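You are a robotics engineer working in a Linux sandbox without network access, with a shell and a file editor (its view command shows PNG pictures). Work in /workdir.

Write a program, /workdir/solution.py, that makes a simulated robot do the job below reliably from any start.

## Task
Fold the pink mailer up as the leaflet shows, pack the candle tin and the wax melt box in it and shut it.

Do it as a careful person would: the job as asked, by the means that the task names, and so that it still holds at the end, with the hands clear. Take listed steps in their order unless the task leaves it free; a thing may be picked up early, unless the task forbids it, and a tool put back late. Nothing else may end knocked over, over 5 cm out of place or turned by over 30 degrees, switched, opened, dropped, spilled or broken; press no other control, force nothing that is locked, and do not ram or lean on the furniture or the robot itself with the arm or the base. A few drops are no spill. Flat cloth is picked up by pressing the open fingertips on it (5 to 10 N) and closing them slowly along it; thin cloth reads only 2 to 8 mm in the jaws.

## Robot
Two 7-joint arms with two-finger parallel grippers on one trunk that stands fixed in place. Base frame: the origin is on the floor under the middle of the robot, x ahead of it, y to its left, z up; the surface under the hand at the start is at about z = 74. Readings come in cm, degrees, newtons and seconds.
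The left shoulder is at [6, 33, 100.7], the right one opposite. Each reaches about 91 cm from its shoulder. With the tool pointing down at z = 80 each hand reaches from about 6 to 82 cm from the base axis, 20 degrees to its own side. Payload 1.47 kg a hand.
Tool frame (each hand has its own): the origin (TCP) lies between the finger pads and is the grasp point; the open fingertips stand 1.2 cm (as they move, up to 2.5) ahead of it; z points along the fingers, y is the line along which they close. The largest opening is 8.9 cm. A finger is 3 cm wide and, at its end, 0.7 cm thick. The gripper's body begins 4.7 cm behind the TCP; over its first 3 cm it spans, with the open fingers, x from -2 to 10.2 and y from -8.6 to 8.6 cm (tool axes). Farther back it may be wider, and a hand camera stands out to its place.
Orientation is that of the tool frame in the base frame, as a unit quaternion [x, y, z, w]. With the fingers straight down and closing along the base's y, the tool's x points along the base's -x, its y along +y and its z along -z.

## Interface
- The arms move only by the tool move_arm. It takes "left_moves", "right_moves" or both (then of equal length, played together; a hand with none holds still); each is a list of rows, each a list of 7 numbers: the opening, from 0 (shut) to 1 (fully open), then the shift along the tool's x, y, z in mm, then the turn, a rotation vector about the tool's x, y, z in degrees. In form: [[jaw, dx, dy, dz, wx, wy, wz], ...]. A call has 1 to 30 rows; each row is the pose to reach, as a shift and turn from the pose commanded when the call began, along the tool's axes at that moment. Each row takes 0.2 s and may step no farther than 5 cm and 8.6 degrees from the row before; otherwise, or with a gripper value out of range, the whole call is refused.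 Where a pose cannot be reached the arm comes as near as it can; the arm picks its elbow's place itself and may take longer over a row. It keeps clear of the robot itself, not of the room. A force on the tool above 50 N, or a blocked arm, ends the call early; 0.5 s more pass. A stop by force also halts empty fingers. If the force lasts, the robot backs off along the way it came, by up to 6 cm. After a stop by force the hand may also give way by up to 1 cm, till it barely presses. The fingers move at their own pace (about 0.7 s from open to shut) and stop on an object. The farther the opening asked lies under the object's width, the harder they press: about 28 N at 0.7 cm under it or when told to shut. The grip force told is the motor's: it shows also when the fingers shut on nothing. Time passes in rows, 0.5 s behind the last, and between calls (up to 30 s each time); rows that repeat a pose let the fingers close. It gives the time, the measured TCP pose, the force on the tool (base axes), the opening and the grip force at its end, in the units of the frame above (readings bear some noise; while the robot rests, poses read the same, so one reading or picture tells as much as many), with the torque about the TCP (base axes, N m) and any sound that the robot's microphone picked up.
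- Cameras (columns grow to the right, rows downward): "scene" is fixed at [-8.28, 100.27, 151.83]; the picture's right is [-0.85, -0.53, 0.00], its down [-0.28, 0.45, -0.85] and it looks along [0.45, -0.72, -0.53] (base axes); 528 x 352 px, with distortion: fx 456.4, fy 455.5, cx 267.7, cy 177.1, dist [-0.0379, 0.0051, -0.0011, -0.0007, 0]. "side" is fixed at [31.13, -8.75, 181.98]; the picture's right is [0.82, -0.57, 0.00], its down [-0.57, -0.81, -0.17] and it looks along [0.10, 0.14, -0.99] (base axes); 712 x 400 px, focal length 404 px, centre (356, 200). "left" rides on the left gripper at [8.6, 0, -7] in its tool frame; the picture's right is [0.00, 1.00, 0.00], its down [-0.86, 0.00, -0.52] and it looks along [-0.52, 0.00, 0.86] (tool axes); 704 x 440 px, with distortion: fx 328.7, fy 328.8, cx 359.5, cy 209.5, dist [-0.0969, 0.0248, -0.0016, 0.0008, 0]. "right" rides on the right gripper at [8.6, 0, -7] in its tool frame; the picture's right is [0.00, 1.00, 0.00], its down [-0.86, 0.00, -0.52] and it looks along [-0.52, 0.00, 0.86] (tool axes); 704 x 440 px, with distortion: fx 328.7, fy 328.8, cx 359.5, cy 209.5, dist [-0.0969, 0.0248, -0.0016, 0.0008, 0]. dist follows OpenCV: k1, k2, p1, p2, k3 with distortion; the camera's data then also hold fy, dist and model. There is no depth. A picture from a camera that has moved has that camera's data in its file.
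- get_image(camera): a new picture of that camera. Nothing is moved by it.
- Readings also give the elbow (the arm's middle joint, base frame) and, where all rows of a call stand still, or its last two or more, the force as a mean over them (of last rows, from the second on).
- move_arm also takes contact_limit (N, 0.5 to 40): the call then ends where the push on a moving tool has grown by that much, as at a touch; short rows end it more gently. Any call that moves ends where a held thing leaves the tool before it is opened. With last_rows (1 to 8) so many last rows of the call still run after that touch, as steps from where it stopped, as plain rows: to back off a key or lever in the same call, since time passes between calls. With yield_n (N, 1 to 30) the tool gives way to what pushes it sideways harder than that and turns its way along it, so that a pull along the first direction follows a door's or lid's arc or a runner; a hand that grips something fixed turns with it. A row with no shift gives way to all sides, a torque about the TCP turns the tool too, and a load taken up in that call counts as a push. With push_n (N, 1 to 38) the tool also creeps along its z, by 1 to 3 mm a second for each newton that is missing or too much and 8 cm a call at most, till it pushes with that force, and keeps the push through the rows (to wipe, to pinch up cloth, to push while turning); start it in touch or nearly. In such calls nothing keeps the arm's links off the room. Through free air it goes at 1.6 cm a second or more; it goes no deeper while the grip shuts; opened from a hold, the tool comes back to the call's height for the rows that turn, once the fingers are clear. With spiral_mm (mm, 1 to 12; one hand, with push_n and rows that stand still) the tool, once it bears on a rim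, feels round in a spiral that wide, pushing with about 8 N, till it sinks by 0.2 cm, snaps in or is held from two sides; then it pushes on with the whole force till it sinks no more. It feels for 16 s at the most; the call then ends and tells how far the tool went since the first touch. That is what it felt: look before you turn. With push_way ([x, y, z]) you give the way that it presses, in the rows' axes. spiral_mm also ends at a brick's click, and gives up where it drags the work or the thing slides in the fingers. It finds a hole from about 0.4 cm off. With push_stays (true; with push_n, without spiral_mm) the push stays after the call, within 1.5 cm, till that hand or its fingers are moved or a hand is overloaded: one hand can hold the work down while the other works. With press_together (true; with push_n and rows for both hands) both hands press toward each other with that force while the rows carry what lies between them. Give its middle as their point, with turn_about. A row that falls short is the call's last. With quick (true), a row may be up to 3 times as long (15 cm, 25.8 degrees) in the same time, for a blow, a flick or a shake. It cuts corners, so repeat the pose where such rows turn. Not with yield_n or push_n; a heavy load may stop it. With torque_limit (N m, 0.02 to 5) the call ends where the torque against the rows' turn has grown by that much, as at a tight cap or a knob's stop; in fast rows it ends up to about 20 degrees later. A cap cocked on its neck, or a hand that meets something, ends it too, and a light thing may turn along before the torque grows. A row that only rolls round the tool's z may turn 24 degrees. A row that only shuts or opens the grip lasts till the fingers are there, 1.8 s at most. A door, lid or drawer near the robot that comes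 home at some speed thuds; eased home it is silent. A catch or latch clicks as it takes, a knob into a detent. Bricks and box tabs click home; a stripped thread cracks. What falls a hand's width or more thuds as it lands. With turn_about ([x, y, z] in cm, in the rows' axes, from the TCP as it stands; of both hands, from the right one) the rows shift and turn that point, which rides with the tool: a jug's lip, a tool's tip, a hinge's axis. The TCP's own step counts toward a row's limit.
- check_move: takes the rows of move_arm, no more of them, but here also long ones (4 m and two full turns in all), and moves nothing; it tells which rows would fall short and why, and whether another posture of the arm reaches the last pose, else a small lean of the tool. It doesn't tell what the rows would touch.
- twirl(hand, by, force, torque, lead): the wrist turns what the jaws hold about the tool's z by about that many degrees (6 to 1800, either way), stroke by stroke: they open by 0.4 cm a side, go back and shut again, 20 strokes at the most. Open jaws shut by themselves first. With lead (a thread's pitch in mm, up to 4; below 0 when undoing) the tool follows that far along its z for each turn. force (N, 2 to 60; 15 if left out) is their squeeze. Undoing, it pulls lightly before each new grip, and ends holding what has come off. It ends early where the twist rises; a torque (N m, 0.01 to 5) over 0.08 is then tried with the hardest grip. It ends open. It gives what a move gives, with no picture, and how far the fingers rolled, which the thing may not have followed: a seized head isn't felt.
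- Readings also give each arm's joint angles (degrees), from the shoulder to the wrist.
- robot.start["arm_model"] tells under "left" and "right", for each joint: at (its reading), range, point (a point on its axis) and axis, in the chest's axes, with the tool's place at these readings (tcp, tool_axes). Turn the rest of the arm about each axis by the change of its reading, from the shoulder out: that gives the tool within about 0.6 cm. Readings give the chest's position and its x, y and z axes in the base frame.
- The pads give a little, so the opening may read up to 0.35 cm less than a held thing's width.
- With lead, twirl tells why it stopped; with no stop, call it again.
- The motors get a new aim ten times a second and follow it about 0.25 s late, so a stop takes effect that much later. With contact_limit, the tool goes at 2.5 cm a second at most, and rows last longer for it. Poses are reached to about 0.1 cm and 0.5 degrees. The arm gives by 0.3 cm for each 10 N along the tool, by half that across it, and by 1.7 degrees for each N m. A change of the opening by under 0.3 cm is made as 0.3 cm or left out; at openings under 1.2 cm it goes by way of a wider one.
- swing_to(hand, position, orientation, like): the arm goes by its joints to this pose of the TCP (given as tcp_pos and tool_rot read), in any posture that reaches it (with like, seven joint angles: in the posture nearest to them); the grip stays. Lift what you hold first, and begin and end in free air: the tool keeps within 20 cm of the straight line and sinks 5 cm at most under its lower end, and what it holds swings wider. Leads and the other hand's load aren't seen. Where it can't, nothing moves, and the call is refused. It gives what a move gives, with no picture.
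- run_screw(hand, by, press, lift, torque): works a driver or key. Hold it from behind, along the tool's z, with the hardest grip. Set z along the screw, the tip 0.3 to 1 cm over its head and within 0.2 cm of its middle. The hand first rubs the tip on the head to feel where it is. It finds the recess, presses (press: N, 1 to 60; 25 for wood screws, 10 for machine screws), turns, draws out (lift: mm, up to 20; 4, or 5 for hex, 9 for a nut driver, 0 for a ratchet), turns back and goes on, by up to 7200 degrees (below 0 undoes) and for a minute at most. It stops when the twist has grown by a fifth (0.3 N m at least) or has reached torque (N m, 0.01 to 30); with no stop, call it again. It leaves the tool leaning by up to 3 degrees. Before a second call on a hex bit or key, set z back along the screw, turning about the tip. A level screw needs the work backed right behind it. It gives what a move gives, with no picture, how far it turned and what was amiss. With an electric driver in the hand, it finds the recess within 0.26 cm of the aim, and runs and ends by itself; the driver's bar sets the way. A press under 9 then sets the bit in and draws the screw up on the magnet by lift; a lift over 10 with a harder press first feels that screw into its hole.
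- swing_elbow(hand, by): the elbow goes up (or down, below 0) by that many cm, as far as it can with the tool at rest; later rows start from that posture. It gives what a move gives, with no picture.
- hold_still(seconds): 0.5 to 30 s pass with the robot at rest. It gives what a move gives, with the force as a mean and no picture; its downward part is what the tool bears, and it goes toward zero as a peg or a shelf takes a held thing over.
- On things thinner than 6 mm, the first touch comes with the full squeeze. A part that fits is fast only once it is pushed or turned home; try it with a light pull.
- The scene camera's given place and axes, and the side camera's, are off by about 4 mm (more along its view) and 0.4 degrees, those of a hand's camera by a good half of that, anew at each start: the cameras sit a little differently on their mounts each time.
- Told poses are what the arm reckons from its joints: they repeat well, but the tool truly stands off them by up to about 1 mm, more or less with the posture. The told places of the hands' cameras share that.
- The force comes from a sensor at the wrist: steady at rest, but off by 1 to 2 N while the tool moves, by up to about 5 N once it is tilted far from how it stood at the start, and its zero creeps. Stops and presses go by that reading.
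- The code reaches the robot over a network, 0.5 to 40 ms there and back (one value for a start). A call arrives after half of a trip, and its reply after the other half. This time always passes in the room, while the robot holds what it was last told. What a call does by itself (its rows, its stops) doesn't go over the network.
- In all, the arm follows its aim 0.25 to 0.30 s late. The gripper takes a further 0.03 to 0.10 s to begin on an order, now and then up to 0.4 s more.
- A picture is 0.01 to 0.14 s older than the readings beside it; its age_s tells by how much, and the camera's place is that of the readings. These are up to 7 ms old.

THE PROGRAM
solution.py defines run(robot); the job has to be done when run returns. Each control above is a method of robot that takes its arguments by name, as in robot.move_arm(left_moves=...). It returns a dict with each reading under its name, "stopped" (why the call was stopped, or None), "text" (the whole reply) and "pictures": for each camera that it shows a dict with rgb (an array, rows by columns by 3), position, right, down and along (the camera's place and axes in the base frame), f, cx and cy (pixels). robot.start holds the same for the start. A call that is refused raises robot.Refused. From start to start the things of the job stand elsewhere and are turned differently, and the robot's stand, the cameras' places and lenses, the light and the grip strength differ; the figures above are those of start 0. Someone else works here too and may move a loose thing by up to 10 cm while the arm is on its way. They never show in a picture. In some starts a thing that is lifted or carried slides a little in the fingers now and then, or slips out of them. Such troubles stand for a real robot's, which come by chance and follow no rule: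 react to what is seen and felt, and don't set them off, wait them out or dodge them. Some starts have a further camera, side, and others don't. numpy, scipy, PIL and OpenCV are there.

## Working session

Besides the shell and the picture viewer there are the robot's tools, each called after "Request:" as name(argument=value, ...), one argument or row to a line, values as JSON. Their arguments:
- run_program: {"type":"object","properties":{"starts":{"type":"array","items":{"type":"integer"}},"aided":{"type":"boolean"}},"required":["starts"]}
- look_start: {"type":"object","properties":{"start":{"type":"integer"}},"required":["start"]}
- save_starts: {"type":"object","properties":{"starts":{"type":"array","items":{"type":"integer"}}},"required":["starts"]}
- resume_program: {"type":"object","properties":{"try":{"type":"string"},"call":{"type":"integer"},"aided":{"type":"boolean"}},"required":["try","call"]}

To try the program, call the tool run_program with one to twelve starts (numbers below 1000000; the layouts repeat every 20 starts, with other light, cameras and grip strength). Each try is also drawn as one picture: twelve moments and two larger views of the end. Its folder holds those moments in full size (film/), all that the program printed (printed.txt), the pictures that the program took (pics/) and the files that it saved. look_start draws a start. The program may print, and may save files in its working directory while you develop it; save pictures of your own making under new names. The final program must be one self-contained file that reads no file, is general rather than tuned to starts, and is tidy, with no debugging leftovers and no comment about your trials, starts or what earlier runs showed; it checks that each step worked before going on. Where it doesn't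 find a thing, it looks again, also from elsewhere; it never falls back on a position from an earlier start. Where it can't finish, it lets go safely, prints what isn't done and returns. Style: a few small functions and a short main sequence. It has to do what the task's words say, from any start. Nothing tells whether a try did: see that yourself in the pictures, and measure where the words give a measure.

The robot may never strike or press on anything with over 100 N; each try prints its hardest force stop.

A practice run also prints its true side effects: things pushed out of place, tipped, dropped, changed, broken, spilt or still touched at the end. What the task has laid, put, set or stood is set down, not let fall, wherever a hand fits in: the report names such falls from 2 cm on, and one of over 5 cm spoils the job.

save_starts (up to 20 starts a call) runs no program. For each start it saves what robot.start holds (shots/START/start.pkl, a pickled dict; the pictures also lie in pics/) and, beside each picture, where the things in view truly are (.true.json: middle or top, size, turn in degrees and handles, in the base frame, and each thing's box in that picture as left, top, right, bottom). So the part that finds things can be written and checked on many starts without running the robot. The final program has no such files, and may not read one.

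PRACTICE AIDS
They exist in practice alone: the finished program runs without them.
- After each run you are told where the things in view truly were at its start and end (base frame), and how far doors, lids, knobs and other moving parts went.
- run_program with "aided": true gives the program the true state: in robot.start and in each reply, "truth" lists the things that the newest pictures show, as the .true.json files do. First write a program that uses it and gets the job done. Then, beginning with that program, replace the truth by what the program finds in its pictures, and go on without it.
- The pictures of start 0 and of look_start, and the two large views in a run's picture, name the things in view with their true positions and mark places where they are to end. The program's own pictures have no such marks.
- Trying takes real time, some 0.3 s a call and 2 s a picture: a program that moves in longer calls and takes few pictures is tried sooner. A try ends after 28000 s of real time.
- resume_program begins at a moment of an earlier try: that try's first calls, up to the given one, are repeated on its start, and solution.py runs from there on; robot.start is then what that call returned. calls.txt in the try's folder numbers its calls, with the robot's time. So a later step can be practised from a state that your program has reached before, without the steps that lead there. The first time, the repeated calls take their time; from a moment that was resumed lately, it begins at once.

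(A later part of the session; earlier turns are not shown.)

Request:
run_program(
  starts=[116,117,118,119,120,121,122,123,124,125],
)

```text
start 116: the program ran to its end; ended at 845 s after 336 calls; force stops 0; side effects: none; picture: runs/080_start116/film.png
truly, at the start (base frame, cm): pink mailer middle [33.8, 10.5, 74.1], turned -100.0 degrees; candle tin middle [31.8, -26.0, 75.3], turned 49.0 degrees; pink mailer inside top [34.2, 10.4, 74.3], turned -100.0 degrees; wax melt box middle [43.0, -22.6, 75.0], turned -169.0 degrees; lantern roof middle [54.9, -48.0, 76.7], turned -90.0 degrees; grooved post middle [43.6, -54.0, 80.8], turned -90.0 degrees; pink mailer left back ear middle [44.7, 20.2, 74.1], turned to 0.0 degrees (shut 90.0, open 0.0); pink mailer back wall middle [42.8, 8.9, 74.1], turned to -0.0 degrees (shut 90.0, open 0.0); pink mailer left outer wall middle [36.1, 23.1, 74.1], turned to -0.0 degrees (shut 90.0, open 0.0); grooved post middle [39.1, -54.0, 80.8], turned -90.0 degrees; pink mailer left lid wing middle [53.5, 17.8, 74.1], turned to 0.0 degrees (shut 90.0, open 0.0); pink mailer left wall top middle [36.8, 26.8, 74.1], turned to 0.0 degrees (shut 90.0, open 0.0); pink mailer lid middle [51.6, 7.2, 74.1], turned to -0.0 degrees (shut 90.0, open 0.0); pink mailer left inner wall middle [37.5, 30.5, 74.1], turned to 0.0 degrees (shut 90.0, open 0.0); grooved post middle [34.6, -54.0, 80.8], turned -90.0 degrees; red pillar candle middle [30.9, -44.0, 77.5], turned 90.0 degrees
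truly, at the end (base frame, cm): pink mailer middle [41.4, 11.9, 74.1], turned -91.0 degrees; candle tin middle [43.9, 17.3, 75.6], turned 125.0 degrees; pink mailer inside top [41.8, 11.9, 74.3], turned -91.0 degrees; wax melt box middle [40.9, 11.4, 75.3], turned -1.0 degrees; pink mailer left wall top middle [41.6, 21.0, 81.1], turned to 86.7 degrees (shut 90.0, open 0.0); pink mailer right wall top middle [41.3, 2.9, 81.1], turned to 87.3 degrees (shut 90.0, open 0.0); pink mailer left lid wing middle [41.7, 20.1, 78.4], turned to 90.0 degrees (shut 90.0, open 0.0); pink mailer left outer wall middle [41.6, 21.3, 77.6], turned to 89.6 degrees (shut 90.0, open 0.0); pink mailer right lid wing middle [41.4, 3.9, 78.4], turned to 92.9 degrees (shut 90.0, open 0.0); pink mailer right outer wall middle [41.3, 2.6, 77.6], turned to 89.6 degrees (shut 90.0, open 0.0); pink mailer left front ear middle [38.4, 21.0, 77.5], turned to 89.5 degrees (shut 90.0, open 0.0); pink mailer left inner wall middle [41.6, 20.6, 77.7], turned to 92.7 degrees (shut 90.0, open 0.0); pink mailer right front ear middle [38.1, 3.0, 77.5], turned to 89.5 degrees (shut 90.0, open 0.0); pink mailer right inner wall middle [41.3, 3.3, 77.7], turned to 92.1 degrees (shut 90.0, open 0.0); pink mailer left back ear middle [44.6, 20.9, 77.4], turned to 89.5 degrees (shut 90.0, open 0.0); pink mailer right back ear middle [44.4, 2.9, 77.4], turned to 89.5 degrees (shut 90.0, open 0.0)
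truly, parts that move: pink mailer left back ear turns from 90 (shut) to 0 (open) degrees: 0 at the start, -1.3 to 149.6 on the way, 89.5 at the end; pink mailer back wall turns from 90 (shut) to 0 (open) degrees: -0 at the start, -0 to 136.1 on the way, 89.8 at the end; pink mailer left outer wall turns from 90 (shut) to 0 (open) degrees: -0 at the start, -0.1 to 90.4 on the way, 89.6 at the end; pink mailer left lid wing turns from 90 (shut) to 0 (open) degrees: 0 at the start, -1.4 to 157.8 on the way, 90 at the end; pink mailer left wall top turns from 90 (shut) to 0 (open) degrees: 0 at the start, -0.8 to 88.7 on the way, 86.7 at the end; pink mailer lid turns from 90 (shut) to 0 (open) degrees: -0 at the start, -1.4 to 90.1 on the way, 90.1 at the end; pink mailer left inner wall turns from 90 (shut) to 0 (open) degrees: 0 at the start, 0 to 122.2 on the way, 92.7 at the end; pink mailer left front ear turns from 90 (shut) to 0 (open) degrees: -0 at the start, -4 to 150.3 on the way, 89.5 at the end
The mailer is folded, packed and shut.

start 117: the program ran to its end; ended at 841 s after 346 calls; force stops 0; side effects: none; picture: runs/080_start117/film.png
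truly, at the start (base frame, cm): pink mailer middle [41.7, 15.8, 74.1], turned -60.0 degrees; candle tin middle [46.8, -12.0, 75.3], turned 165.0 degrees; pink mailer inside top [42.0, 16.0, 74.3], turned -60.0 degrees; wax melt box middle [61.0, -11.0, 75.0], turned 42.0 degrees; pink mailer left outer wall middle [35.4, 26.9, 74.1], turned to -0.0 degrees (shut 90.0, open 0.0); pink mailer left back ear middle [43.8, 30.2, 74.1], turned to 0.0 degrees (shut 90.0, open 0.0); pink mailer back wall middle [49.6, 20.3, 74.1], turned to -0.0 degrees (shut 90.0, open 0.0); pink mailer left wall top middle [33.5, 30.2, 74.1], turned to 0.0 degrees (shut 90.0, open 0.0); red pillar candle middle [40.9, -34.0, 77.5], turned 90.0 degrees; pink mailer left front ear middle [28.2, 21.4, 74.1], turned to -0.0 degrees (shut 90.0, open 0.0); pink mailer right inner wall middle [51.7, -1.9, 74.1], turned to 0.0 degrees (shut 90.0, open 0.0); pink mailer front wall middle [33.8, 11.3, 74.1], turned to 0.0 degrees (shut 90.0, open 0.0); pink mailer left inner wall middle [31.7, 33.5, 74.1], turned to 0.0 degrees (shut 90.0, open 0.0); pink mailer right front ear middle [39.6, 1.4, 74.1], turned to -0.0 degrees (shut 90.0, open 0.0); pink mailer right wall top middle [49.9, 1.4, 74.1], turned to 0.0 degrees (shut 90.0, open 0.0); pink mailer left lid wing middle [52.1, 34.0, 74.1], turned to 0.0 degrees (shut 90.0, open 0.0)
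truly, at the end (base frame, cm): pink mailer middle [40.6, 11.8, 74.1], turned -90.0 degrees; candle tin middle [43.0, 17.2, 75.6], turned -74.0 degrees; pink mailer inside top [41.0, 11.8, 74.3], turned -90.0 degrees; wax melt box middle [40.0, 11.4, 75.3], turned 0.0 degrees; pink mailer left wall top middle [40.5, 20.8, 81.1], turned to 88.4 degrees (shut 90.0, open 0.0); pink mailer right wall top middle [40.6, 2.8, 81.1], turned to 84.8 degrees (shut 90.0, open 0.0); pink mailer left lid wing middle [40.6, 20.0, 78.4], turned to 89.1 degrees (shut 90.0, open 0.0); pink mailer left outer wall middle [40.5, 21.1, 77.6], turned to 89.6 degrees (shut 90.0, open 0.0); pink mailer right lid wing middle [40.7, 3.8, 78.4], turned to 95.0 degrees (shut 90.0, open 0.0); pink mailer right outer wall middle [40.6, 2.4, 77.6], turned to 89.6 degrees (shut 90.0, open 0.0); pink mailer left front ear middle [37.4, 20.8, 77.5], turned to 89.5 degrees (shut 90.0, open 0.0); pink mailer right front ear middle [37.5, 2.8, 77.5], turned to 89.5 degrees (shut 90.0, open 0.0); pink mailer right inner wall middle [40.6, 3.1, 77.7], turned to 94.5 degrees (shut 90.0, open 0.0); pink mailer left inner wall middle [40.5, 20.4, 77.7], turned to 91.0 degrees (shut 90.0, open 0.0); pink mailer left back ear middle [43.6, 20.8, 77.4], turned to 89.5 degrees (shut 90.0, open 0.0); pink mailer right back ear middle [43.7, 2.8, 77.4], turned to 89.5 degrees (shut 90.0, open 0.0)
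truly, parts that move: pink mailer left outer wall turns from 90 (shut) to 0 (open) degrees: -0 at the start, -0.1 to 90.4 on the way, 89.6 at the end; pink mailer left back ear turns from 90 (shut) to 0 (open) degrees: 0 at the start, -1.3 to 147.1 on the way, 89.5 at the end; pink mailer back wall turns from 90 (shut) to 0 (open) degrees: -0 at the start, -0 to 136.1 on the way, 90.2 at the end; pink mailer left wall top turns from 90 (shut) to 0 (open) degrees: 0 at the start, -0.8 to 90.5 on the way, 88.4 at the end; pink mailer left front ear turns from 90 (shut) to 0 (open) degrees: -0 at the start, -2.7 to 150.5 on the way, 89.5 at the end; pink mailer right inner wall turns from 90 (shut) to 0 (open) degrees: 0 at the start, 0 to 125.4 on the way, 94.5 at the end; pink mailer front wall turns from 90 (shut) to 0 (open) degrees: 0 at the start, 0 to 135.9 on the way, 89.3 at the end; pink mailer left inner wall turns from 90 (shut) to 0 (open) degrees: 0 at the start, 0 to 121.2 on the way, 91 at the end
The mailer is folded, packed and shut.

start 118: the program ran to its end; ended at 883 s after 361 calls; force stops 0; side effects: none; picture: runs/080_start118/film.png
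truly, at the start (base frame, cm): pink mailer middle [34.2, 26.0, 74.1], turned -95.0 degrees; candle tin middle [46.3, 1.1, 75.3], turned -3.0 degrees; pink mailer inside top [34.5, 26.0, 74.3], turned -95.0 degrees; wax melt box middle [31.0, -9.4, 75.0], turned -93.0 degrees; pink mailer left back ear middle [44.1, 36.7, 74.1], turned to 0.0 degrees (shut 90.0, open 0.0); pink mailer left lid wing middle [53.0, 35.2, 74.1], turned to 0.0 degrees (shut 90.0, open 0.0); pink mailer left wall top middle [35.6, 42.5, 74.1], turned to 0.0 degrees (shut 90.0, open 0.0); pink mailer left inner wall middle [35.9, 46.2, 74.1], turned to 0.0 degrees (shut 90.0, open 0.0); pink mailer left outer wall middle [35.2, 38.8, 74.1], turned to -0.0 degrees (shut 90.0, open 0.0); pink mailer right back ear middle [42.1, 13.8, 74.1], turned to 0.0 degrees (shut 90.0, open 0.0); pink mailer right lid wing middle [51.2, 13.8, 74.1], turned to 0.0 degrees (shut 90.0, open 0.0); pink mailer right inner wall middle [32.4, 5.8, 74.1], turned to 0.0 degrees (shut 90.0, open 0.0); pink mailer right wall top middle [32.7, 9.5, 74.1], turned to 0.0 degrees (shut 90.0, open 0.0); pink mailer right outer wall middle [33.1, 13.3, 74.1], turned to -0.0 degrees (shut 90.0, open 0.0); pink mailer back wall middle [43.2, 25.2, 74.1], turned to -0.0 degrees (shut 90.0, open 0.0); pink mailer lid middle [52.1, 24.5, 74.1], turned to -0.0 degrees (shut 90.0, open 0.0)
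truly, at the end (base frame, cm): pink mailer middle [41.6, 11.6, 74.1], turned -92.0 degrees; candle tin middle [44.3, 16.9, 75.6], turned 92.0 degrees; pink mailer inside top [42.0, 11.6, 74.3], turned -92.0 degrees; wax melt box middle [41.0, 11.0, 75.3], turned -2.0 degrees; pink mailer left wall top middle [41.8, 20.6, 81.1], turned to 85.2 degrees (shut 90.0, open 0.0); pink mailer right wall top middle [41.3, 2.6, 81.1], turned to 86.5 degrees (shut 90.0, open 0.0); pink mailer left lid wing middle [41.9, 19.8, 78.4], turned to 90.4 degrees (shut 90.0, open 0.0); pink mailer right lid wing middle [41.4, 3.6, 78.4], turned to 93.1 degrees (shut 90.0, open 0.0); pink mailer left outer wall middle [41.8, 21.0, 77.6], turned to 89.6 degrees (shut 90.0, open 0.0); pink mailer right outer wall middle [41.3, 2.3, 77.6], turned to 89.6 degrees (shut 90.0, open 0.0); pink mailer left front ear middle [38.7, 20.7, 77.5], turned to 89.5 degrees (shut 90.0, open 0.0); pink mailer left inner wall middle [41.8, 20.3, 77.7], turned to 94.2 degrees (shut 90.0, open 0.0); pink mailer right front ear middle [38.1, 2.7, 77.5], turned to 89.5 degrees (shut 90.0, open 0.0); pink mailer right inner wall middle [41.3, 3.0, 77.7], turned to 92.9 degrees (shut 90.0, open 0.0); pink mailer left back ear middle [44.9, 20.5, 77.4], turned to 89.5 degrees (shut 90.0, open 0.0); pink mailer right back ear middle [44.3, 2.5, 77.4], turned to 89.5 degrees (shut 90.0, open 0.0)
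truly, parts that move: pink mailer left back ear turns from 90 (shut) to 0 (open) degrees: 0 at the start, -0.8 to 149.5 on the way, 89.5 at the end; pink mailer left lid wing turns from 90 (shut) to 0 (open) degrees: 0 at the start, -1.5 to 160 on the way, 90.4 at the end; pink mailer left wall top turns from 90 (shut) to 0 (open) degrees: 0 at the start, -0.9 to 87.4 on the way, 85.2 at the end; pink mailer left inner wall turns from 90 (shut) to 0 (open) degrees: 0 at the start, 0 to 121.2 on the way, 94.2 at the end; pink mailer left outer wall turns from 90 (shut) to 0 (open) degrees: -0 at the start, -0.1 to 90.4 on the way, 89.6 at the end; pink mailer right back ear turns from 90 (shut) to 0 (open) degrees: 0 at the start, -0.5 to 138.5 on the way, 89.5 at the end; pink mailer right lid wing turns from 90 (shut) to 0 (open) degrees: 0 at the start, 0 to 158.2 on the way, 93.1 at the end; pink mailer right inner wall turns from 90 (shut) to 0 (open) degrees: 0 at the start, 0 to 124.4 on the way, 92.9 at the end
Setback: the tuck flap slipped
The mailer is folded, packed and shut.

start 119: the program ran to its end; ended at 870 s after 358 calls; force stops 0; side effects: none; picture: runs/080_start119/film.png
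truly, at the start (base frame, cm): pink mailer middle [42.1, 11.2, 74.1], turned -82.0 degrees; candle tin middle [33.5, -20.5, 75.3], turned -38.0 degrees; pink mailer inside top [42.5, 11.2, 74.3], turned -82.0 degrees; wax melt box middle [53.2, -18.7, 75.0], turned -15.0 degrees; pink mailer left lid wing middle [58.5, 24.4, 74.1], turned to 0.0 degrees (shut 90.0, open 0.0); pink mailer left back ear middle [49.4, 23.8, 74.1], turned to 0.0 degrees (shut 90.0, open 0.0); pink mailer lid middle [60.0, 13.8, 74.1], turned to -0.0 degrees (shut 90.0, open 0.0); pink mailer back wall middle [51.2, 12.5, 74.1], turned to -0.0 degrees (shut 90.0, open 0.0); pink mailer tuck flap middle [68.5, 15.0, 74.1], turned to -0.0 degrees (shut 90.0, open 0.0); pink mailer left outer wall middle [40.3, 23.8, 74.1], turned to -0.0 degrees (shut 90.0, open 0.0); pink mailer right inner wall middle [45.0, -8.9, 74.1], turned to 0.0 degrees (shut 90.0, open 0.0); leaflet middle [83.8, 13.4, 87.3], turned -92.0 degrees; pink mailer left wall top middle [39.8, 27.6, 74.1], turned to 0.0 degrees (shut 90.0, open 0.0); pink mailer right lid wing middle [61.5, 3.1, 74.1], turned to 0.0 degrees (shut 90.0, open 0.0); pink mailer right wall top middle [44.5, -5.2, 74.1], turned to 0.0 degrees (shut 90.0, open 0.0); pink mailer left inner wall middle [39.2, 31.3, 74.1], turned to 0.0 degrees (shut 90.0, open 0.0)
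truly, at the end (base frame, cm): pink mailer middle [41.4, 11.9, 74.1], turned -89.0 degrees; candle tin middle [43.9, 17.4, 75.6], turned 76.0 degrees; pink mailer inside top [41.8, 11.9, 74.3], turned -89.0 degrees; pink mailer right wall top middle [41.6, 2.9, 81.1], turned to 86.2 degrees (shut 90.0, open 0.0); pink mailer left wall top middle [41.2, 21.0, 81.1], turned to 86.3 degrees (shut 90.0, open 0.0); pink mailer right lid wing middle [41.7, 3.9, 78.3], turned to 93.0 degrees (shut 90.0, open 0.0); pink mailer left lid wing middle [41.4, 20.2, 78.3], turned to 89.1 degrees (shut 90.0, open 0.0); pink mailer right outer wall middle [41.6, 2.6, 77.6], turned to 89.6 degrees (shut 90.0, open 0.0); pink mailer left outer wall middle [41.2, 21.3, 77.6], turned to 89.6 degrees (shut 90.0, open 0.0); pink mailer right front ear middle [38.5, 2.8, 77.5], turned to 89.5 degrees (shut 90.0, open 0.0); pink mailer right inner wall middle [41.6, 3.3, 77.7], turned to 93.2 degrees (shut 90.0, open 0.0); pink mailer left front ear middle [38.0, 20.9, 77.5], turned to 89.5 degrees (shut 90.0, open 0.0); pink mailer left inner wall middle [41.2, 20.6, 77.7], turned to 93.1 degrees (shut 90.0, open 0.0); pink mailer right back ear middle [44.7, 3.0, 77.4], turned to 89.5 degrees (shut 90.0, open 0.0); pink mailer left back ear middle [44.3, 21.0, 77.4], turned to 89.5 degrees (shut 90.0, open 0.0); pink mailer lid middle [41.5, 11.9, 80.9], turned to 90.5 degrees (shut 90.0, open 0.0)
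truly, parts that move: pink mailer left lid wing turns from 90 (shut) to 0 (open) degrees: 0 at the start, -1.3 to 157.2 on the way, 89.1 at the end; pink mailer left back ear turns from 90 (shut) to 0 (open) degrees: 0 at the start, -1.3 to 145.7 on the way, 89.5 at the end; pink mailer lid turns from 90 (shut) to 0 (open) degrees: -0 at the start, -1.1 to 90.5 on the way, 90.5 at the end; pink mailer back wall turns from 90 (shut) to 0 (open) degrees: -0 at the start, -0 to 136 on the way, 89.9 at the end; pink mailer tuck flap turns from 90 (shut) to 0 (open) degrees: -0 at the start, -36.8 to 112.2 on the way, 89.2 at the end; pink mailer left outer wall turns from 90 (shut) to 0 (open) degrees: -0 at the start, -0.1 to 90.4 on the way, 89.6 at the end; pink mailer right inner wall turns from 90 (shut) to 0 (open) degrees: 0 at the start, 0 to 125 on the way, 93.2 at the end; pink mailer left wall top turns from 90 (shut) to 0 (open) degrees: 0 at the start, -0.9 to 88.4 on the way, 86.3 at the end
Setback: the edge slipped off the pad
The mailer is folded, packed and shut.

start 120: the program ran to its end; ended at 817 s after 325 calls; force stops 0; side effects: none; picture: runs/080_start120/film.png
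truly, at the start (base frame, cm): pink mailer middle [34.8, 12.0, 74.1], turned -102.0 degrees; candle tin middle [42.7, -19.0, 75.3], turned -169.0 degrees; pink mailer inside top [35.2, 11.9, 74.3], turned -102.0 degrees; wax melt box middle [35.8, -30.7, 75.0], turned -170.0 degrees; pink mailer back wall middle [43.7, 10.1, 74.1], turned to -0.0 degrees (shut 90.0, open 0.0); pink mailer lid middle [52.4, 8.2, 74.1], turned to -0.0 degrees (shut 90.0, open 0.0); pink mailer left back ear middle [45.9, 21.4, 74.1], turned to 0.0 degrees (shut 90.0, open 0.0); pink mailer right back ear middle [41.1, -1.1, 74.1], turned to 0.0 degrees (shut 90.0, open 0.0); pink mailer left lid wing middle [54.6, 18.8, 74.1], turned to 0.0 degrees (shut 90.0, open 0.0); pink mailer right lid wing middle [50.1, -2.3, 74.1], turned to 0.0 degrees (shut 90.0, open 0.0); pink mailer left outer wall middle [37.5, 24.5, 74.1], turned to -0.0 degrees (shut 90.0, open 0.0); pink mailer tuck flap middle [60.8, 6.4, 74.1], turned to -0.0 degrees (shut 90.0, open 0.0); pink mailer right outer wall middle [32.1, -0.5, 74.1], turned to -0.0 degrees (shut 90.0, open 0.0); pink mailer left wall top middle [38.2, 28.2, 74.1], turned to 0.0 degrees (shut 90.0, open 0.0); pink mailer front wall middle [25.9, 13.9, 74.1], turned to 0.0 degrees (shut 90.0, open 0.0); pink mailer right wall top middle [31.3, -4.2, 74.1], turned to 0.0 degrees (shut 90.0, open 0.0)
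truly, at the end (base frame, cm): pink mailer middle [40.9, 11.8, 74.1], turned -89.0 degrees; candle tin middle [43.3, 17.2, 75.6], turned -50.0 degrees; pink mailer inside top [41.3, 11.8, 74.3], turned -89.0 degrees; wax melt box middle [40.1, 11.2, 75.3], turned 1.0 degrees; pink mailer left wall top middle [40.8, 20.8, 81.1], turned to 86.8 degrees (shut 90.0, open 0.0); pink mailer right wall top middle [41.0, 2.7, 81.1], turned to 84.0 degrees (shut 90.0, open 0.0); pink mailer left lid wing middle [40.9, 20.0, 78.4], turned to 89.1 degrees (shut 90.0, open 0.0); pink mailer right lid wing middle [41.1, 3.8, 78.4], turned to 95.1 degrees (shut 90.0, open 0.0); pink mailer left outer wall middle [40.8, 21.1, 77.6], turned to 89.6 degrees (shut 90.0, open 0.0); pink mailer right outer wall middle [41.0, 2.4, 77.6], turned to 89.6 degrees (shut 90.0, open 0.0); pink mailer left front ear middle [37.6, 20.7, 77.5], turned to 89.5 degrees (shut 90.0, open 0.0); pink mailer left inner wall middle [40.8, 20.4, 77.7], turned to 92.6 degrees (shut 90.0, open 0.0); pink mailer right front ear middle [37.9, 2.7, 77.5], turned to 89.5 degrees (shut 90.0, open 0.0); pink mailer right inner wall middle [41.0, 3.1, 77.7], turned to 95.3 degrees (shut 90.0, open 0.0); pink mailer left back ear middle [43.9, 20.8, 77.4], turned to 89.5 degrees (shut 90.0, open 0.0); pink mailer right back ear middle [44.1, 2.8, 77.4], turned to 89.5 degrees (shut 90.0, open 0.0)
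truly, parts that move: pink mailer back wall turns from 90 (shut) to 0 (open) degrees: -0 at the start, -0 to 136.1 on the way, 89.7 at the end; pink mailer lid turns from 90 (shut) to 0 (open) degrees: -0 at the start, -2 to 89.5 on the way, 89.5 at the end; pink mailer left back ear turns from 90 (shut) to 0 (open) degrees: 0 at the start, -1.3 to 148.7 on the way, 89.5 at the end; pink mailer right back ear turns from 90 (shut) to 0 (open) degrees: 0 at the start, -2.2 to 138.5 on the way, 89.5 at the end; pink mailer left lid wing turns from 90 (shut) to 0 (open) degrees: 0 at the start, -1.4 to 158 on the way, 89.1 at the end; pink mailer right lid wing turns from 90 (shut) to 0 (open) degrees: 0 at the start, 0 to 161.1 on the way, 95.1 at the end; pink mailer left outer wall turns from 90 (shut) to 0 (open) degrees: -0 at the start, -0.1 to 90.4 on the way, 89.6 at the end; pink mailer tuck flap turns from 90 (shut) to 0 (open) degrees: -0 at the start, -36.5 to 113.9 on the way, 90.1 at the end
The mailer is folded, packed and shut.

start 121: the program ran to its end; ended at 859 s after 352 calls; force stops 0; side effects: none; picture: runs/080_start121/film.png
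truly, at the start (base frame, cm): pink mailer middle [37.1, 20.8, 74.1], turned -58.0 degrees; candle tin middle [31.9, -3.4, 75.3], turned -163.0 degrees; pink mailer inside top [37.5, 21.1, 74.3], turned -58.0 degrees; wax melt box middle [61.8, 5.3, 75.0], turned -104.0 degrees; pink mailer left lid wing middle [46.8, 39.5, 74.1], turned to 0.0 degrees (shut 90.0, open 0.0); pink mailer lid middle [52.5, 30.4, 74.1], turned to -0.0 degrees (shut 90.0, open 0.0); pink mailer left back ear middle [38.7, 35.4, 74.1], turned to 0.0 degrees (shut 90.0, open 0.0); pink mailer tuck flap middle [59.7, 34.9, 74.1], turned to -0.0 degrees (shut 90.0, open 0.0); pink mailer back wall middle [44.9, 25.7, 74.1], turned to -0.0 degrees (shut 90.0, open 0.0); pink mailer right front ear middle [35.6, 6.3, 74.1], turned to -0.0 degrees (shut 90.0, open 0.0); pink mailer right inner wall middle [47.8, 3.6, 74.1], turned to 0.0 degrees (shut 90.0, open 0.0); pink mailer left outer wall middle [30.4, 31.7, 74.1], turned to -0.0 degrees (shut 90.0, open 0.0); pink mailer right wall top middle [45.9, 6.8, 74.1], turned to 0.0 degrees (shut 90.0, open 0.0); pink mailer left wall top middle [28.4, 34.9, 74.1], turned to 0.0 degrees (shut 90.0, open 0.0); pink mailer right lid wing middle [58.1, 21.2, 74.1], turned to 0.0 degrees (shut 90.0, open 0.0); pink mailer left inner wall middle [26.4, 38.1, 74.1], turned to 0.0 degrees (shut 90.0, open 0.0)
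truly, at the end (base frame, cm): pink mailer middle [41.5, 11.6, 74.1], turned -90.0 degrees; candle tin middle [44.0, 17.0, 75.6], turned -79.0 degrees; pink mailer inside top [41.9, 11.6, 74.3], turned -90.0 degrees; wax melt box middle [40.9, 11.1, 75.3], turned 0.0 degrees; pink mailer left wall top middle [41.5, 20.6, 81.1], turned to 86.8 degrees (shut 90.0, open 0.0); pink mailer right wall top middle [41.5, 2.6, 81.1], turned to 86.7 degrees (shut 90.0, open 0.0); pink mailer left lid wing middle [41.6, 19.8, 78.4], turned to 89.6 degrees (shut 90.0, open 0.0); pink mailer right lid wing middle [41.6, 3.5, 78.4], turned to 93.5 degrees (shut 90.0, open 0.0); pink mailer right outer wall middle [41.5, 2.2, 77.6], turned to 89.6 degrees (shut 90.0, open 0.0); pink mailer left outer wall middle [41.5, 20.9, 77.6], turned to 89.6 degrees (shut 90.0, open 0.0); pink mailer right front ear middle [38.3, 2.6, 77.5], turned to 89.5 degrees (shut 90.0, open 0.0); pink mailer left front ear middle [38.3, 20.6, 77.5], turned to 89.5 degrees (shut 90.0, open 0.0); pink mailer right inner wall middle [41.5, 3.0, 77.7], turned to 92.7 degrees (shut 90.0, open 0.0); pink mailer left inner wall middle [41.5, 20.2, 77.7], turned to 92.6 degrees (shut 90.0, open 0.0); pink mailer left back ear middle [44.6, 20.6, 77.4], turned to 89.5 degrees (shut 90.0, open 0.0); pink mailer right back ear middle [44.6, 2.6, 77.4], turned to 89.5 degrees (shut 90.0, open 0.0)
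truly, parts that move: pink mailer left lid wing turns from 90 (shut) to 0 (open) degrees: 0 at the start, -1.5 to 157.9 on the way, 89.6 at the end; pink mailer lid turns from 90 (shut) to 0 (open) degrees: -0 at the start, -1.8 to 90.1 on the way, 90.1 at the end; pink mailer left back ear turns from 90 (shut) to 0 (open) degrees: 0 at the start, -1.3 to 148.3 on the way, 89.5 at the end; pink mailer tuck flap turns from 90 (shut) to 0 (open) degrees: -0 at the start, -37.8 to 112.2 on the way, 89.6 at the end; pink mailer back wall turns from 90 (shut) to 0 (open) degrees: -0 at the start, -0 to 136.5 on the way, 90 at the end; pink mailer right front ear turns from 90 (shut) to 0 (open) degrees: -0 at the start, -5.1 to 140.1 on the way, 89.5 at the end; pink mailer right inner wall turns from 90 (shut) to 0 (open) degrees: 0 at the start, 0 to 123.3 on the way, 92.7 at the end; pink mailer left outer wall turns from 90 (shut) to 0 (open) degrees: -0 at the start, -0.1 to 90.4 on the way, 89.6 at the end
The mailer is folded, packed and shut.

start 122: the program ran to its end; ended at 863 s after 356 calls; force stops 0; side effects: none; picture: runs/080_start122/film.png
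truly, at the start (base frame, cm): pink mailer middle [37.0, 17.2, 74.1], turned -124.0 degrees; candle tin middle [37.6, -17.4, 75.3], turned -113.0 degrees; pink mailer inside top [37.4, 17.0, 74.3], turned -124.0 degrees; wax melt box middle [57.3, -11.2, 75.0], turned -14.0 degrees; pink mailer left back ear middle [50.9, 21.8, 74.1], turned to 0.0 degrees (shut 90.0, open 0.0); pink mailer left outer wall middle [44.2, 27.9, 74.1], turned to -0.0 degrees (shut 90.0, open 0.0); pink mailer left wall top middle [46.3, 31.0, 74.1], turned to 0.0 degrees (shut 90.0, open 0.0); pink mailer back wall middle [44.6, 12.2, 74.1], turned to -0.0 degrees (shut 90.0, open 0.0); pink mailer left lid wing middle [58.0, 16.2, 74.1], turned to 0.0 degrees (shut 90.0, open 0.0); pink mailer left inner wall middle [48.3, 34.1, 74.1], turned to 0.0 degrees (shut 90.0, open 0.0); pink mailer lid middle [52.1, 7.2, 74.1], turned to -0.0 degrees (shut 90.0, open 0.0); pink mailer left front ear middle [36.0, 31.8, 74.1], turned to -0.0 degrees (shut 90.0, open 0.0); pink mailer front wall middle [29.5, 22.3, 74.1], turned to 0.0 degrees (shut 90.0, open 0.0); pink mailer right back ear middle [38.1, 2.7, 74.1], turned to 0.0 degrees (shut 90.0, open 0.0); pink mailer tuck flap middle [59.2, 2.4, 74.1], turned to -0.0 degrees (shut 90.0, open 0.0); pink mailer right lid wing middle [46.1, -1.7, 74.1], turned to 0.0 degrees (shut 90.0, open 0.0)
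truly, at the end (base frame, cm): pink mailer middle [41.5, 11.6, 74.1], turned -91.0 degrees; candle tin middle [44.3, 16.7, 75.6], turned 3.0 degrees; pink mailer inside top [41.9, 11.6, 74.3], turned -91.0 degrees; wax melt box middle [41.1, 11.0, 75.3], turned -1.0 degrees; pink mailer left wall top middle [41.6, 20.6, 81.1], turned to 88.7 degrees (shut 90.0, open 0.0); pink mailer right wall top middle [41.4, 2.6, 81.1], turned to 86.5 degrees (shut 90.0, open 0.0); pink mailer left lid wing middle [41.7, 19.7, 78.4], turned to 92.1 degrees (shut 90.0, open 0.0); pink mailer left outer wall middle [41.6, 20.9, 77.6], turned to 89.6 degrees (shut 90.0, open 0.0); pink mailer right lid wing middle [41.6, 3.6, 78.4], turned to 94.6 degrees (shut 90.0, open 0.0); pink mailer left front ear middle [38.4, 20.6, 77.5], turned to 89.5 degrees (shut 90.0, open 0.0); pink mailer right outer wall middle [41.4, 2.2, 77.6], turned to 89.6 degrees (shut 90.0, open 0.0); pink mailer left inner wall middle [41.6, 20.2, 77.7], turned to 90.7 degrees (shut 90.0, open 0.0); pink mailer right front ear middle [38.3, 2.6, 77.5], turned to 89.5 degrees (shut 90.0, open 0.0); pink mailer right inner wall middle [41.4, 2.9, 77.7], turned to 92.9 degrees (shut 90.0, open 0.0); pink mailer left back ear middle [44.7, 20.6, 77.4], turned to 89.5 degrees (shut 90.0, open 0.0); pink mailer right back ear middle [44.5, 2.5, 77.4], turned to 89.5 degrees (shut 90.0, open 0.0)
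truly, parts that move: pink mailer left back ear turns from 90 (shut) to 0 (open) degrees: 0 at the start, -1.4 to 149.2 on the way, 89.5 at the end; pink mailer left outer wall turns from 90 (shut) to 0 (open) degrees: -0 at the start, -0.1 to 90.4 on the way, 89.6 at the end; pink mailer left wall top turns from 90 (shut) to 0 (open) degrees: 0 at the start, -0.8 to 90.4 on the way, 88.7 at the end; pink mailer back wall turns from 90 (shut) to 0 (open) degrees: -0 at the start, -0 to 135.5 on the way, 91.1 at the end; pink mailer left lid wing turns from 90 (shut) to 0 (open) degrees: 0 at the start, -1.4 to 158.5 on the way, 92.1 at the end; pink mailer left inner wall turns from 90 (shut) to 0 (open) degrees: 0 at the start, 0 to 121.3 on the way, 90.7 at the end; pink mailer lid turns from 90 (shut) to 0 (open) degrees: -0 at the start, -1.2 to 90.3 on the way, 90.3 at the end; pink mailer left front ear turns from 90 (shut) to 0 (open) degrees: -0 at the start, -4 to 150.2 on the way, 89.5 at the end
The mailer is folded, packed and shut.

start 123: the program ran to its end; ended at 865 s after 365 calls; force stops 0; side effects: none; picture: runs/080_start123/film.png
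truly, at the start (base frame, cm): pink mailer middle [33.7, 13.7, 74.1], turned -107.0 degrees; candle tin middle [28.4, -18.3, 75.3], turned -98.0 degrees; pink mailer inside top [34.1, 13.5, 74.3], turned -107.0 degrees; wax melt box middle [37.5, -13.2, 75.0], turned -47.0 degrees; lantern roof middle [54.9, -38.0, 76.7], turned -90.0 degrees; grooved post middle [43.7, -44.0, 80.8], turned -90.0 degrees; pink mailer left back ear middle [45.6, 22.1, 74.1], turned to 0.0 degrees (shut 90.0, open 0.0); pink mailer back wall middle [42.5, 11.1, 74.1], turned to -0.0 degrees (shut 90.0, open 0.0); pink mailer left outer wall middle [37.4, 25.9, 74.1], turned to -0.0 degrees (shut 90.0, open 0.0); pink mailer left lid wing middle [54.1, 18.9, 74.1], turned to 0.0 degrees (shut 90.0, open 0.0); grooved post middle [39.2, -44.0, 80.8], turned -90.0 degrees; pink mailer left wall top middle [38.5, 29.6, 74.1], turned to 0.0 degrees (shut 90.0, open 0.0); pink mailer lid middle [51.0, 8.5, 74.1], turned to -0.0 degrees (shut 90.0, open 0.0); pink mailer left inner wall middle [39.5, 33.1, 74.1], turned to 0.0 degrees (shut 90.0, open 0.0); pink mailer left front ear middle [28.4, 27.2, 74.1], turned to -0.0 degrees (shut 90.0, open 0.0); pink mailer front wall middle [25.0, 16.2, 74.1], turned to 0.0 degrees (shut 90.0, open 0.0)
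truly, at the end (base frame, cm): pink mailer middle [41.6, 11.6, 74.1], turned -90.0 degrees; candle tin middle [43.8, 17.0, 75.6], turned -33.0 degrees; pink mailer inside top [42.0, 11.6, 74.3], turned -90.0 degrees; wax melt box middle [41.0, 11.1, 75.3], turned 0.0 degrees; pink mailer right wall top middle [41.5, 2.6, 81.1], turned to 85.9 degrees (shut 90.0, open 0.0); pink mailer left wall top middle [41.6, 20.6, 81.1], turned to 89.5 degrees (shut 90.0, open 0.0); pink mailer left lid wing middle [41.7, 19.8, 78.4], turned to 90.2 degrees (shut 90.0, open 0.0); pink mailer right lid wing middle [41.6, 3.6, 78.4], turned to 94.4 degrees (shut 90.0, open 0.0); pink mailer right outer wall middle [41.5, 2.3, 77.6], turned to 89.6 degrees (shut 90.0, open 0.0); pink mailer left outer wall middle [41.6, 21.0, 77.6], turned to 89.6 degrees (shut 90.0, open 0.0); pink mailer right front ear middle [38.4, 2.6, 77.5], turned to 89.5 degrees (shut 90.0, open 0.0); pink mailer right inner wall middle [41.5, 3.0, 77.7], turned to 93.5 degrees (shut 90.0, open 0.0); pink mailer left front ear middle [38.4, 20.6, 77.5], turned to 89.5 degrees (shut 90.0, open 0.0); pink mailer left inner wall middle [41.6, 20.3, 77.7], turned to 89.9 degrees (shut 90.0, open 0.0); pink mailer right back ear middle [44.6, 2.6, 77.4], turned to 89.5 degrees (shut 90.0, open 0.0); pink mailer left back ear middle [44.6, 20.6, 77.4], turned to 89.5 degrees (shut 90.0, open 0.0)
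truly, parts that move: pink mailer left back ear turns from 90 (shut) to 0 (open) degrees: 0 at the start, -1.3 to 147.7 on the way, 89.5 at the end; pink mailer back wall turns from 90 (shut) to 0 (open) degrees: -0 at the start, -0 to 136.4 on the way, 90 at the end; pink mailer left outer wall turns from 90 (shut) to 0 (open) degrees: -0 at the start, -0.1 to 90.4 on the way, 89.6 at the end; pink mailer left lid wing turns from 90 (shut) to 0 (open) degrees: 0 at the start, -2.2 to 159.3 on the way, 90.2 at the end; pink mailer left wall top turns from 90 (shut) to 0 (open) degrees: 0 at the start, -0.8 to 91.3 on the way, 89.5 at the end; pink mailer lid turns from 90 (shut) to 0 (open) degrees: -0 at the start, -2.5 to 90.1 on the way, 90.1 at the end; pink mailer left inner wall turns from 90 (shut) to 0 (open) degrees: 0 at the start, 0 to 122.3 on the way, 89.9 at the end; pink mailer left front ear turns from 90 (shut) to 0 (open) degrees: -0 at the start, -4.4 to 150.3 on the way, 89.5 at the end
The mailer is folded, packed and shut.

start 124: the program ran to its end; ended at 881 s after 366 calls; force stops 0; side effects: none; picture: runs/080_start124/film.png
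truly, at the start (base frame, cm): pink mailer middle [39.5, 19.5, 74.1], turned -118.0 degrees; candle tin middle [46.0, -11.5, 75.3], turned 74.0 degrees; pink mailer inside top [39.8, 19.3, 74.3], turned -118.0 degrees; wax melt box middle [53.5, -22.2, 75.0], turned -32.0 degrees; pink mailer left outer wall middle [45.4, 30.8, 74.1], turned to -0.0 degrees (shut 90.0, open 0.0); pink mailer left back ear middle [52.8, 25.5, 74.1], turned to 0.0 degrees (shut 90.0, open 0.0); pink mailer back wall middle [47.5, 15.2, 74.1], turned to -0.0 degrees (shut 90.0, open 0.0); pink mailer left wall top middle [47.2, 34.2, 74.1], turned to 0.0 degrees (shut 90.0, open 0.0); pink mailer left front ear middle [36.9, 33.8, 74.1], turned to -0.0 degrees (shut 90.0, open 0.0); pink mailer left inner wall middle [48.9, 37.4, 74.1], turned to 0.0 degrees (shut 90.0, open 0.0); pink mailer front wall middle [31.5, 23.7, 74.1], turned to 0.0 degrees (shut 90.0, open 0.0); pink mailer left lid wing middle [60.4, 20.6, 74.1], turned to 0.0 degrees (shut 90.0, open 0.0); pink mailer lid middle [55.4, 11.1, 74.1], turned to -0.0 degrees (shut 90.0, open 0.0); pink mailer right back ear middle [42.0, 5.1, 74.1], turned to 0.0 degrees (shut 90.0, open 0.0); pink mailer right outer wall middle [33.5, 8.2, 74.1], turned to -0.0 degrees (shut 90.0, open 0.0); pink mailer right lid wing middle [50.4, 1.6, 74.1], turned to 0.0 degrees (shut 90.0, open 0.0)
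truly, at the end (base frame, cm): pink mailer middle [41.3, 12.0, 74.1], turned -89.0 degrees; candle tin middle [43.7, 17.4, 75.6], turned -176.0 degrees; pink mailer inside top [41.7, 12.0, 74.3], turned -89.0 degrees; wax melt box middle [40.7, 11.4, 75.3], turned 1.0 degrees; pink mailer left wall top middle [41.2, 21.0, 81.1], turned to 86.3 degrees (shut 90.0, open 0.0); pink mailer right wall top middle [41.5, 3.0, 81.1], turned to 86.6 degrees (shut 90.0, open 0.0); pink mailer left lid wing middle [41.3, 20.2, 78.4], turned to 89.3 degrees (shut 90.0, open 0.0); pink mailer right lid wing middle [41.5, 4.0, 78.4], turned to 93.7 degrees (shut 90.0, open 0.0); pink mailer left outer wall middle [41.2, 21.3, 77.6], turned to 89.6 degrees (shut 90.0, open 0.0); pink mailer right outer wall middle [41.5, 2.6, 77.6], turned to 89.6 degrees (shut 90.0, open 0.0); pink mailer left front ear middle [38.0, 20.9, 77.5], turned to 89.5 degrees (shut 90.0, open 0.0); pink mailer left inner wall middle [41.2, 20.6, 77.7], turned to 93.1 degrees (shut 90.0, open 0.0); pink mailer right front ear middle [38.3, 2.9, 77.5], turned to 89.5 degrees (shut 90.0, open 0.0); pink mailer right inner wall middle [41.5, 3.4, 77.7], turned to 92.8 degrees (shut 90.0, open 0.0); pink mailer left back ear middle [44.3, 21.0, 77.4], turned to 89.5 degrees (shut 90.0, open 0.0); pink mailer right back ear middle [44.5, 3.0, 77.4], turned to 89.5 degrees (shut 90.0, open 0.0)
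truly, parts that move: pink mailer left outer wall turns from 90 (shut) to 0 (open) degrees: -0 at the start, -0.1 to 90.4 on the way, 89.6 at the end; pink mailer left back ear turns from 90 (shut) to 0 (open) degrees: 0 at the start, -1.4 to 147.8 on the way, 89.5 at the end; pink mailer back wall turns from 90 (shut) to 0 (open) degrees: -0 at the start, -0 to 135.8 on the way, 89.9 at the end; pink mailer left wall top turns from 90 (shut) to 0 (open) degrees: 0 at the start, -0.9 to 88.3 on the way, 86.3 at the end; pink mailer left front ear turns from 90 (shut) to 0 (open) degrees: -0 at the start, -4 to 152.2 on the way, 89.5 at the end; pink mailer left inner wall turns from 90 (shut) to 0 (open) degrees: 0 at the start, 0 to 122 on the way, 93.1 at the end; pink mailer front wall turns from 90 (shut) to 0 (open) degrees: 0 at the start, 0 to 136.7 on the way, 89.3 at the end; pink mailer left lid wing turns from 90 (shut) to 0 (open) degrees: 0 at the start, -1.3 to 157.3 on the way, 89.3 at the end
The mailer is folded, packed and shut.

start 125: the program ran to its end; ended at 850 s after 360 calls; force stops 0; side effects: none; picture: runs/080_start125/film.png
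truly, at the start (base frame, cm): pink mailer middle [42.3, 14.7, 74.1], turned -68.0 degrees; candle tin middle [46.0, -13.8, 75.3], turned 143.0 degrees; pink mailer inside top [42.6, 14.8, 74.3], turned -68.0 degrees; wax melt box middle [36.0, -8.9, 75.0], turned 107.0 degrees; pink mailer right inner wall middle [49.8, -4.2, 74.1], turned to 0.0 degrees (shut 90.0, open 0.0); pink mailer right wall top middle [48.4, -0.7, 74.1], turned to 0.0 degrees (shut 90.0, open 0.0); pink mailer right front ear middle [38.2, 0.7, 74.1], turned to -0.0 degrees (shut 90.0, open 0.0); pink mailer right outer wall middle [47.0, 2.8, 74.1], turned to -0.0 degrees (shut 90.0, open 0.0); pink mailer left outer wall middle [37.5, 26.6, 74.1], turned to -0.0 degrees (shut 90.0, open 0.0); pink mailer left back ear middle [46.3, 28.7, 74.1], turned to 0.0 degrees (shut 90.0, open 0.0); pink mailer back wall middle [50.7, 18.1, 74.1], turned to -0.0 degrees (shut 90.0, open 0.0); pink mailer left wall top middle [36.1, 30.1, 74.1], turned to 0.0 degrees (shut 90.0, open 0.0); pink mailer right back ear middle [54.9, 7.3, 74.1], turned to 0.0 degrees (shut 90.0, open 0.0); pink mailer left front ear middle [29.7, 22.0, 74.1], turned to -0.0 degrees (shut 90.0, open 0.0); pink mailer front wall middle [33.8, 11.3, 74.1], turned to 0.0 degrees (shut 90.0, open 0.0); pink mailer left inner wall middle [34.7, 33.5, 74.1], turned to 0.0 degrees (shut 90.0, open 0.0)
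truly, at the end (base frame, cm): pink mailer middle [41.6, 11.8, 74.1], turned -91.0 degrees; pink mailer inside top [42.0, 11.8, 74.3], turned -91.0 degrees; wax melt box middle [41.0, 11.3, 75.3], turned 179.0 degrees; pink mailer right wall top middle [41.5, 2.8, 81.1], turned to 86.4 degrees (shut 90.0, open 0.0); pink mailer left wall top middle [41.7, 20.8, 81.1], turned to 85.5 degrees (shut 90.0, open 0.0); pink mailer left lid wing middle [41.8, 20.0, 78.4], turned to 89.4 degrees (shut 90.0, open 0.0); pink mailer right lid wing middle [41.6, 3.7, 78.4], turned to 93.5 degrees (shut 90.0, open 0.0); pink mailer right outer wall middle [41.5, 2.4, 77.6], turned to 89.6 degrees (shut 90.0, open 0.0); pink mailer left outer wall middle [41.8, 21.1, 77.6], turned to 89.6 degrees (shut 90.0, open 0.0); pink mailer right front ear middle [38.4, 2.8, 77.5], turned to 89.5 degrees (shut 90.0, open 0.0); pink mailer right inner wall middle [41.5, 3.2, 77.7], turned to 93.0 degrees (shut 90.0, open 0.0); pink mailer left front ear middle [38.6, 20.8, 77.5], turned to 89.5 degrees (shut 90.0, open 0.0); pink mailer left inner wall middle [41.7, 20.4, 77.7], turned to 93.9 degrees (shut 90.0, open 0.0); pink mailer right back ear middle [44.6, 2.7, 77.4], turned to 89.5 degrees (shut 90.0, open 0.0); pink mailer left back ear middle [44.8, 20.8, 77.4], turned to 89.5 degrees (shut 90.0, open 0.0); pink mailer lid middle [41.7, 11.8, 81.0], turned to 89.8 degrees (shut 90.0, open 0.0)
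truly, parts that move: pink mailer right inner wall turns from 90 (shut) to 0 (open) degrees: 0 at the start, 0 to 125.5 on the way, 93 at the end; pink mailer right wall top turns from 90 (shut) to 0 (open) degrees: 0 at the start, -0.3 to 89.4 on the way, 86.4 at the end; pink mailer right front ear turns from 90 (shut) to 0 (open) degrees: -0 at the start, -6.8 to 139.6 on the way, 89.5 at the end; pink mailer right outer wall turns from 90 (shut) to 0 (open) degrees: -0 at the start, -2.5 to 96.1 on the way, 89.6 at the end; pink mailer left outer wall turns from 90 (shut) to 0 (open) degrees: -0 at the start, -0.1 to 90.4 on the way, 89.6 at the end; pink mailer left back ear turns from 90 (shut) to 0 (open) degrees: 0 at the start, -1.3 to 147.7 on the way, 89.5 at the end; pink mailer back wall turns from 90 (shut) to 0 (open) degrees: -0 at the start, -0 to 136.3 on the way, 90 at the end; pink mailer left wall top turns from 90 (shut) to 0 (open) degrees: 0 at the start, -0.8 to 87.4 on the way, 85.5 at the end
The mailer is folded, packed and shut.
```

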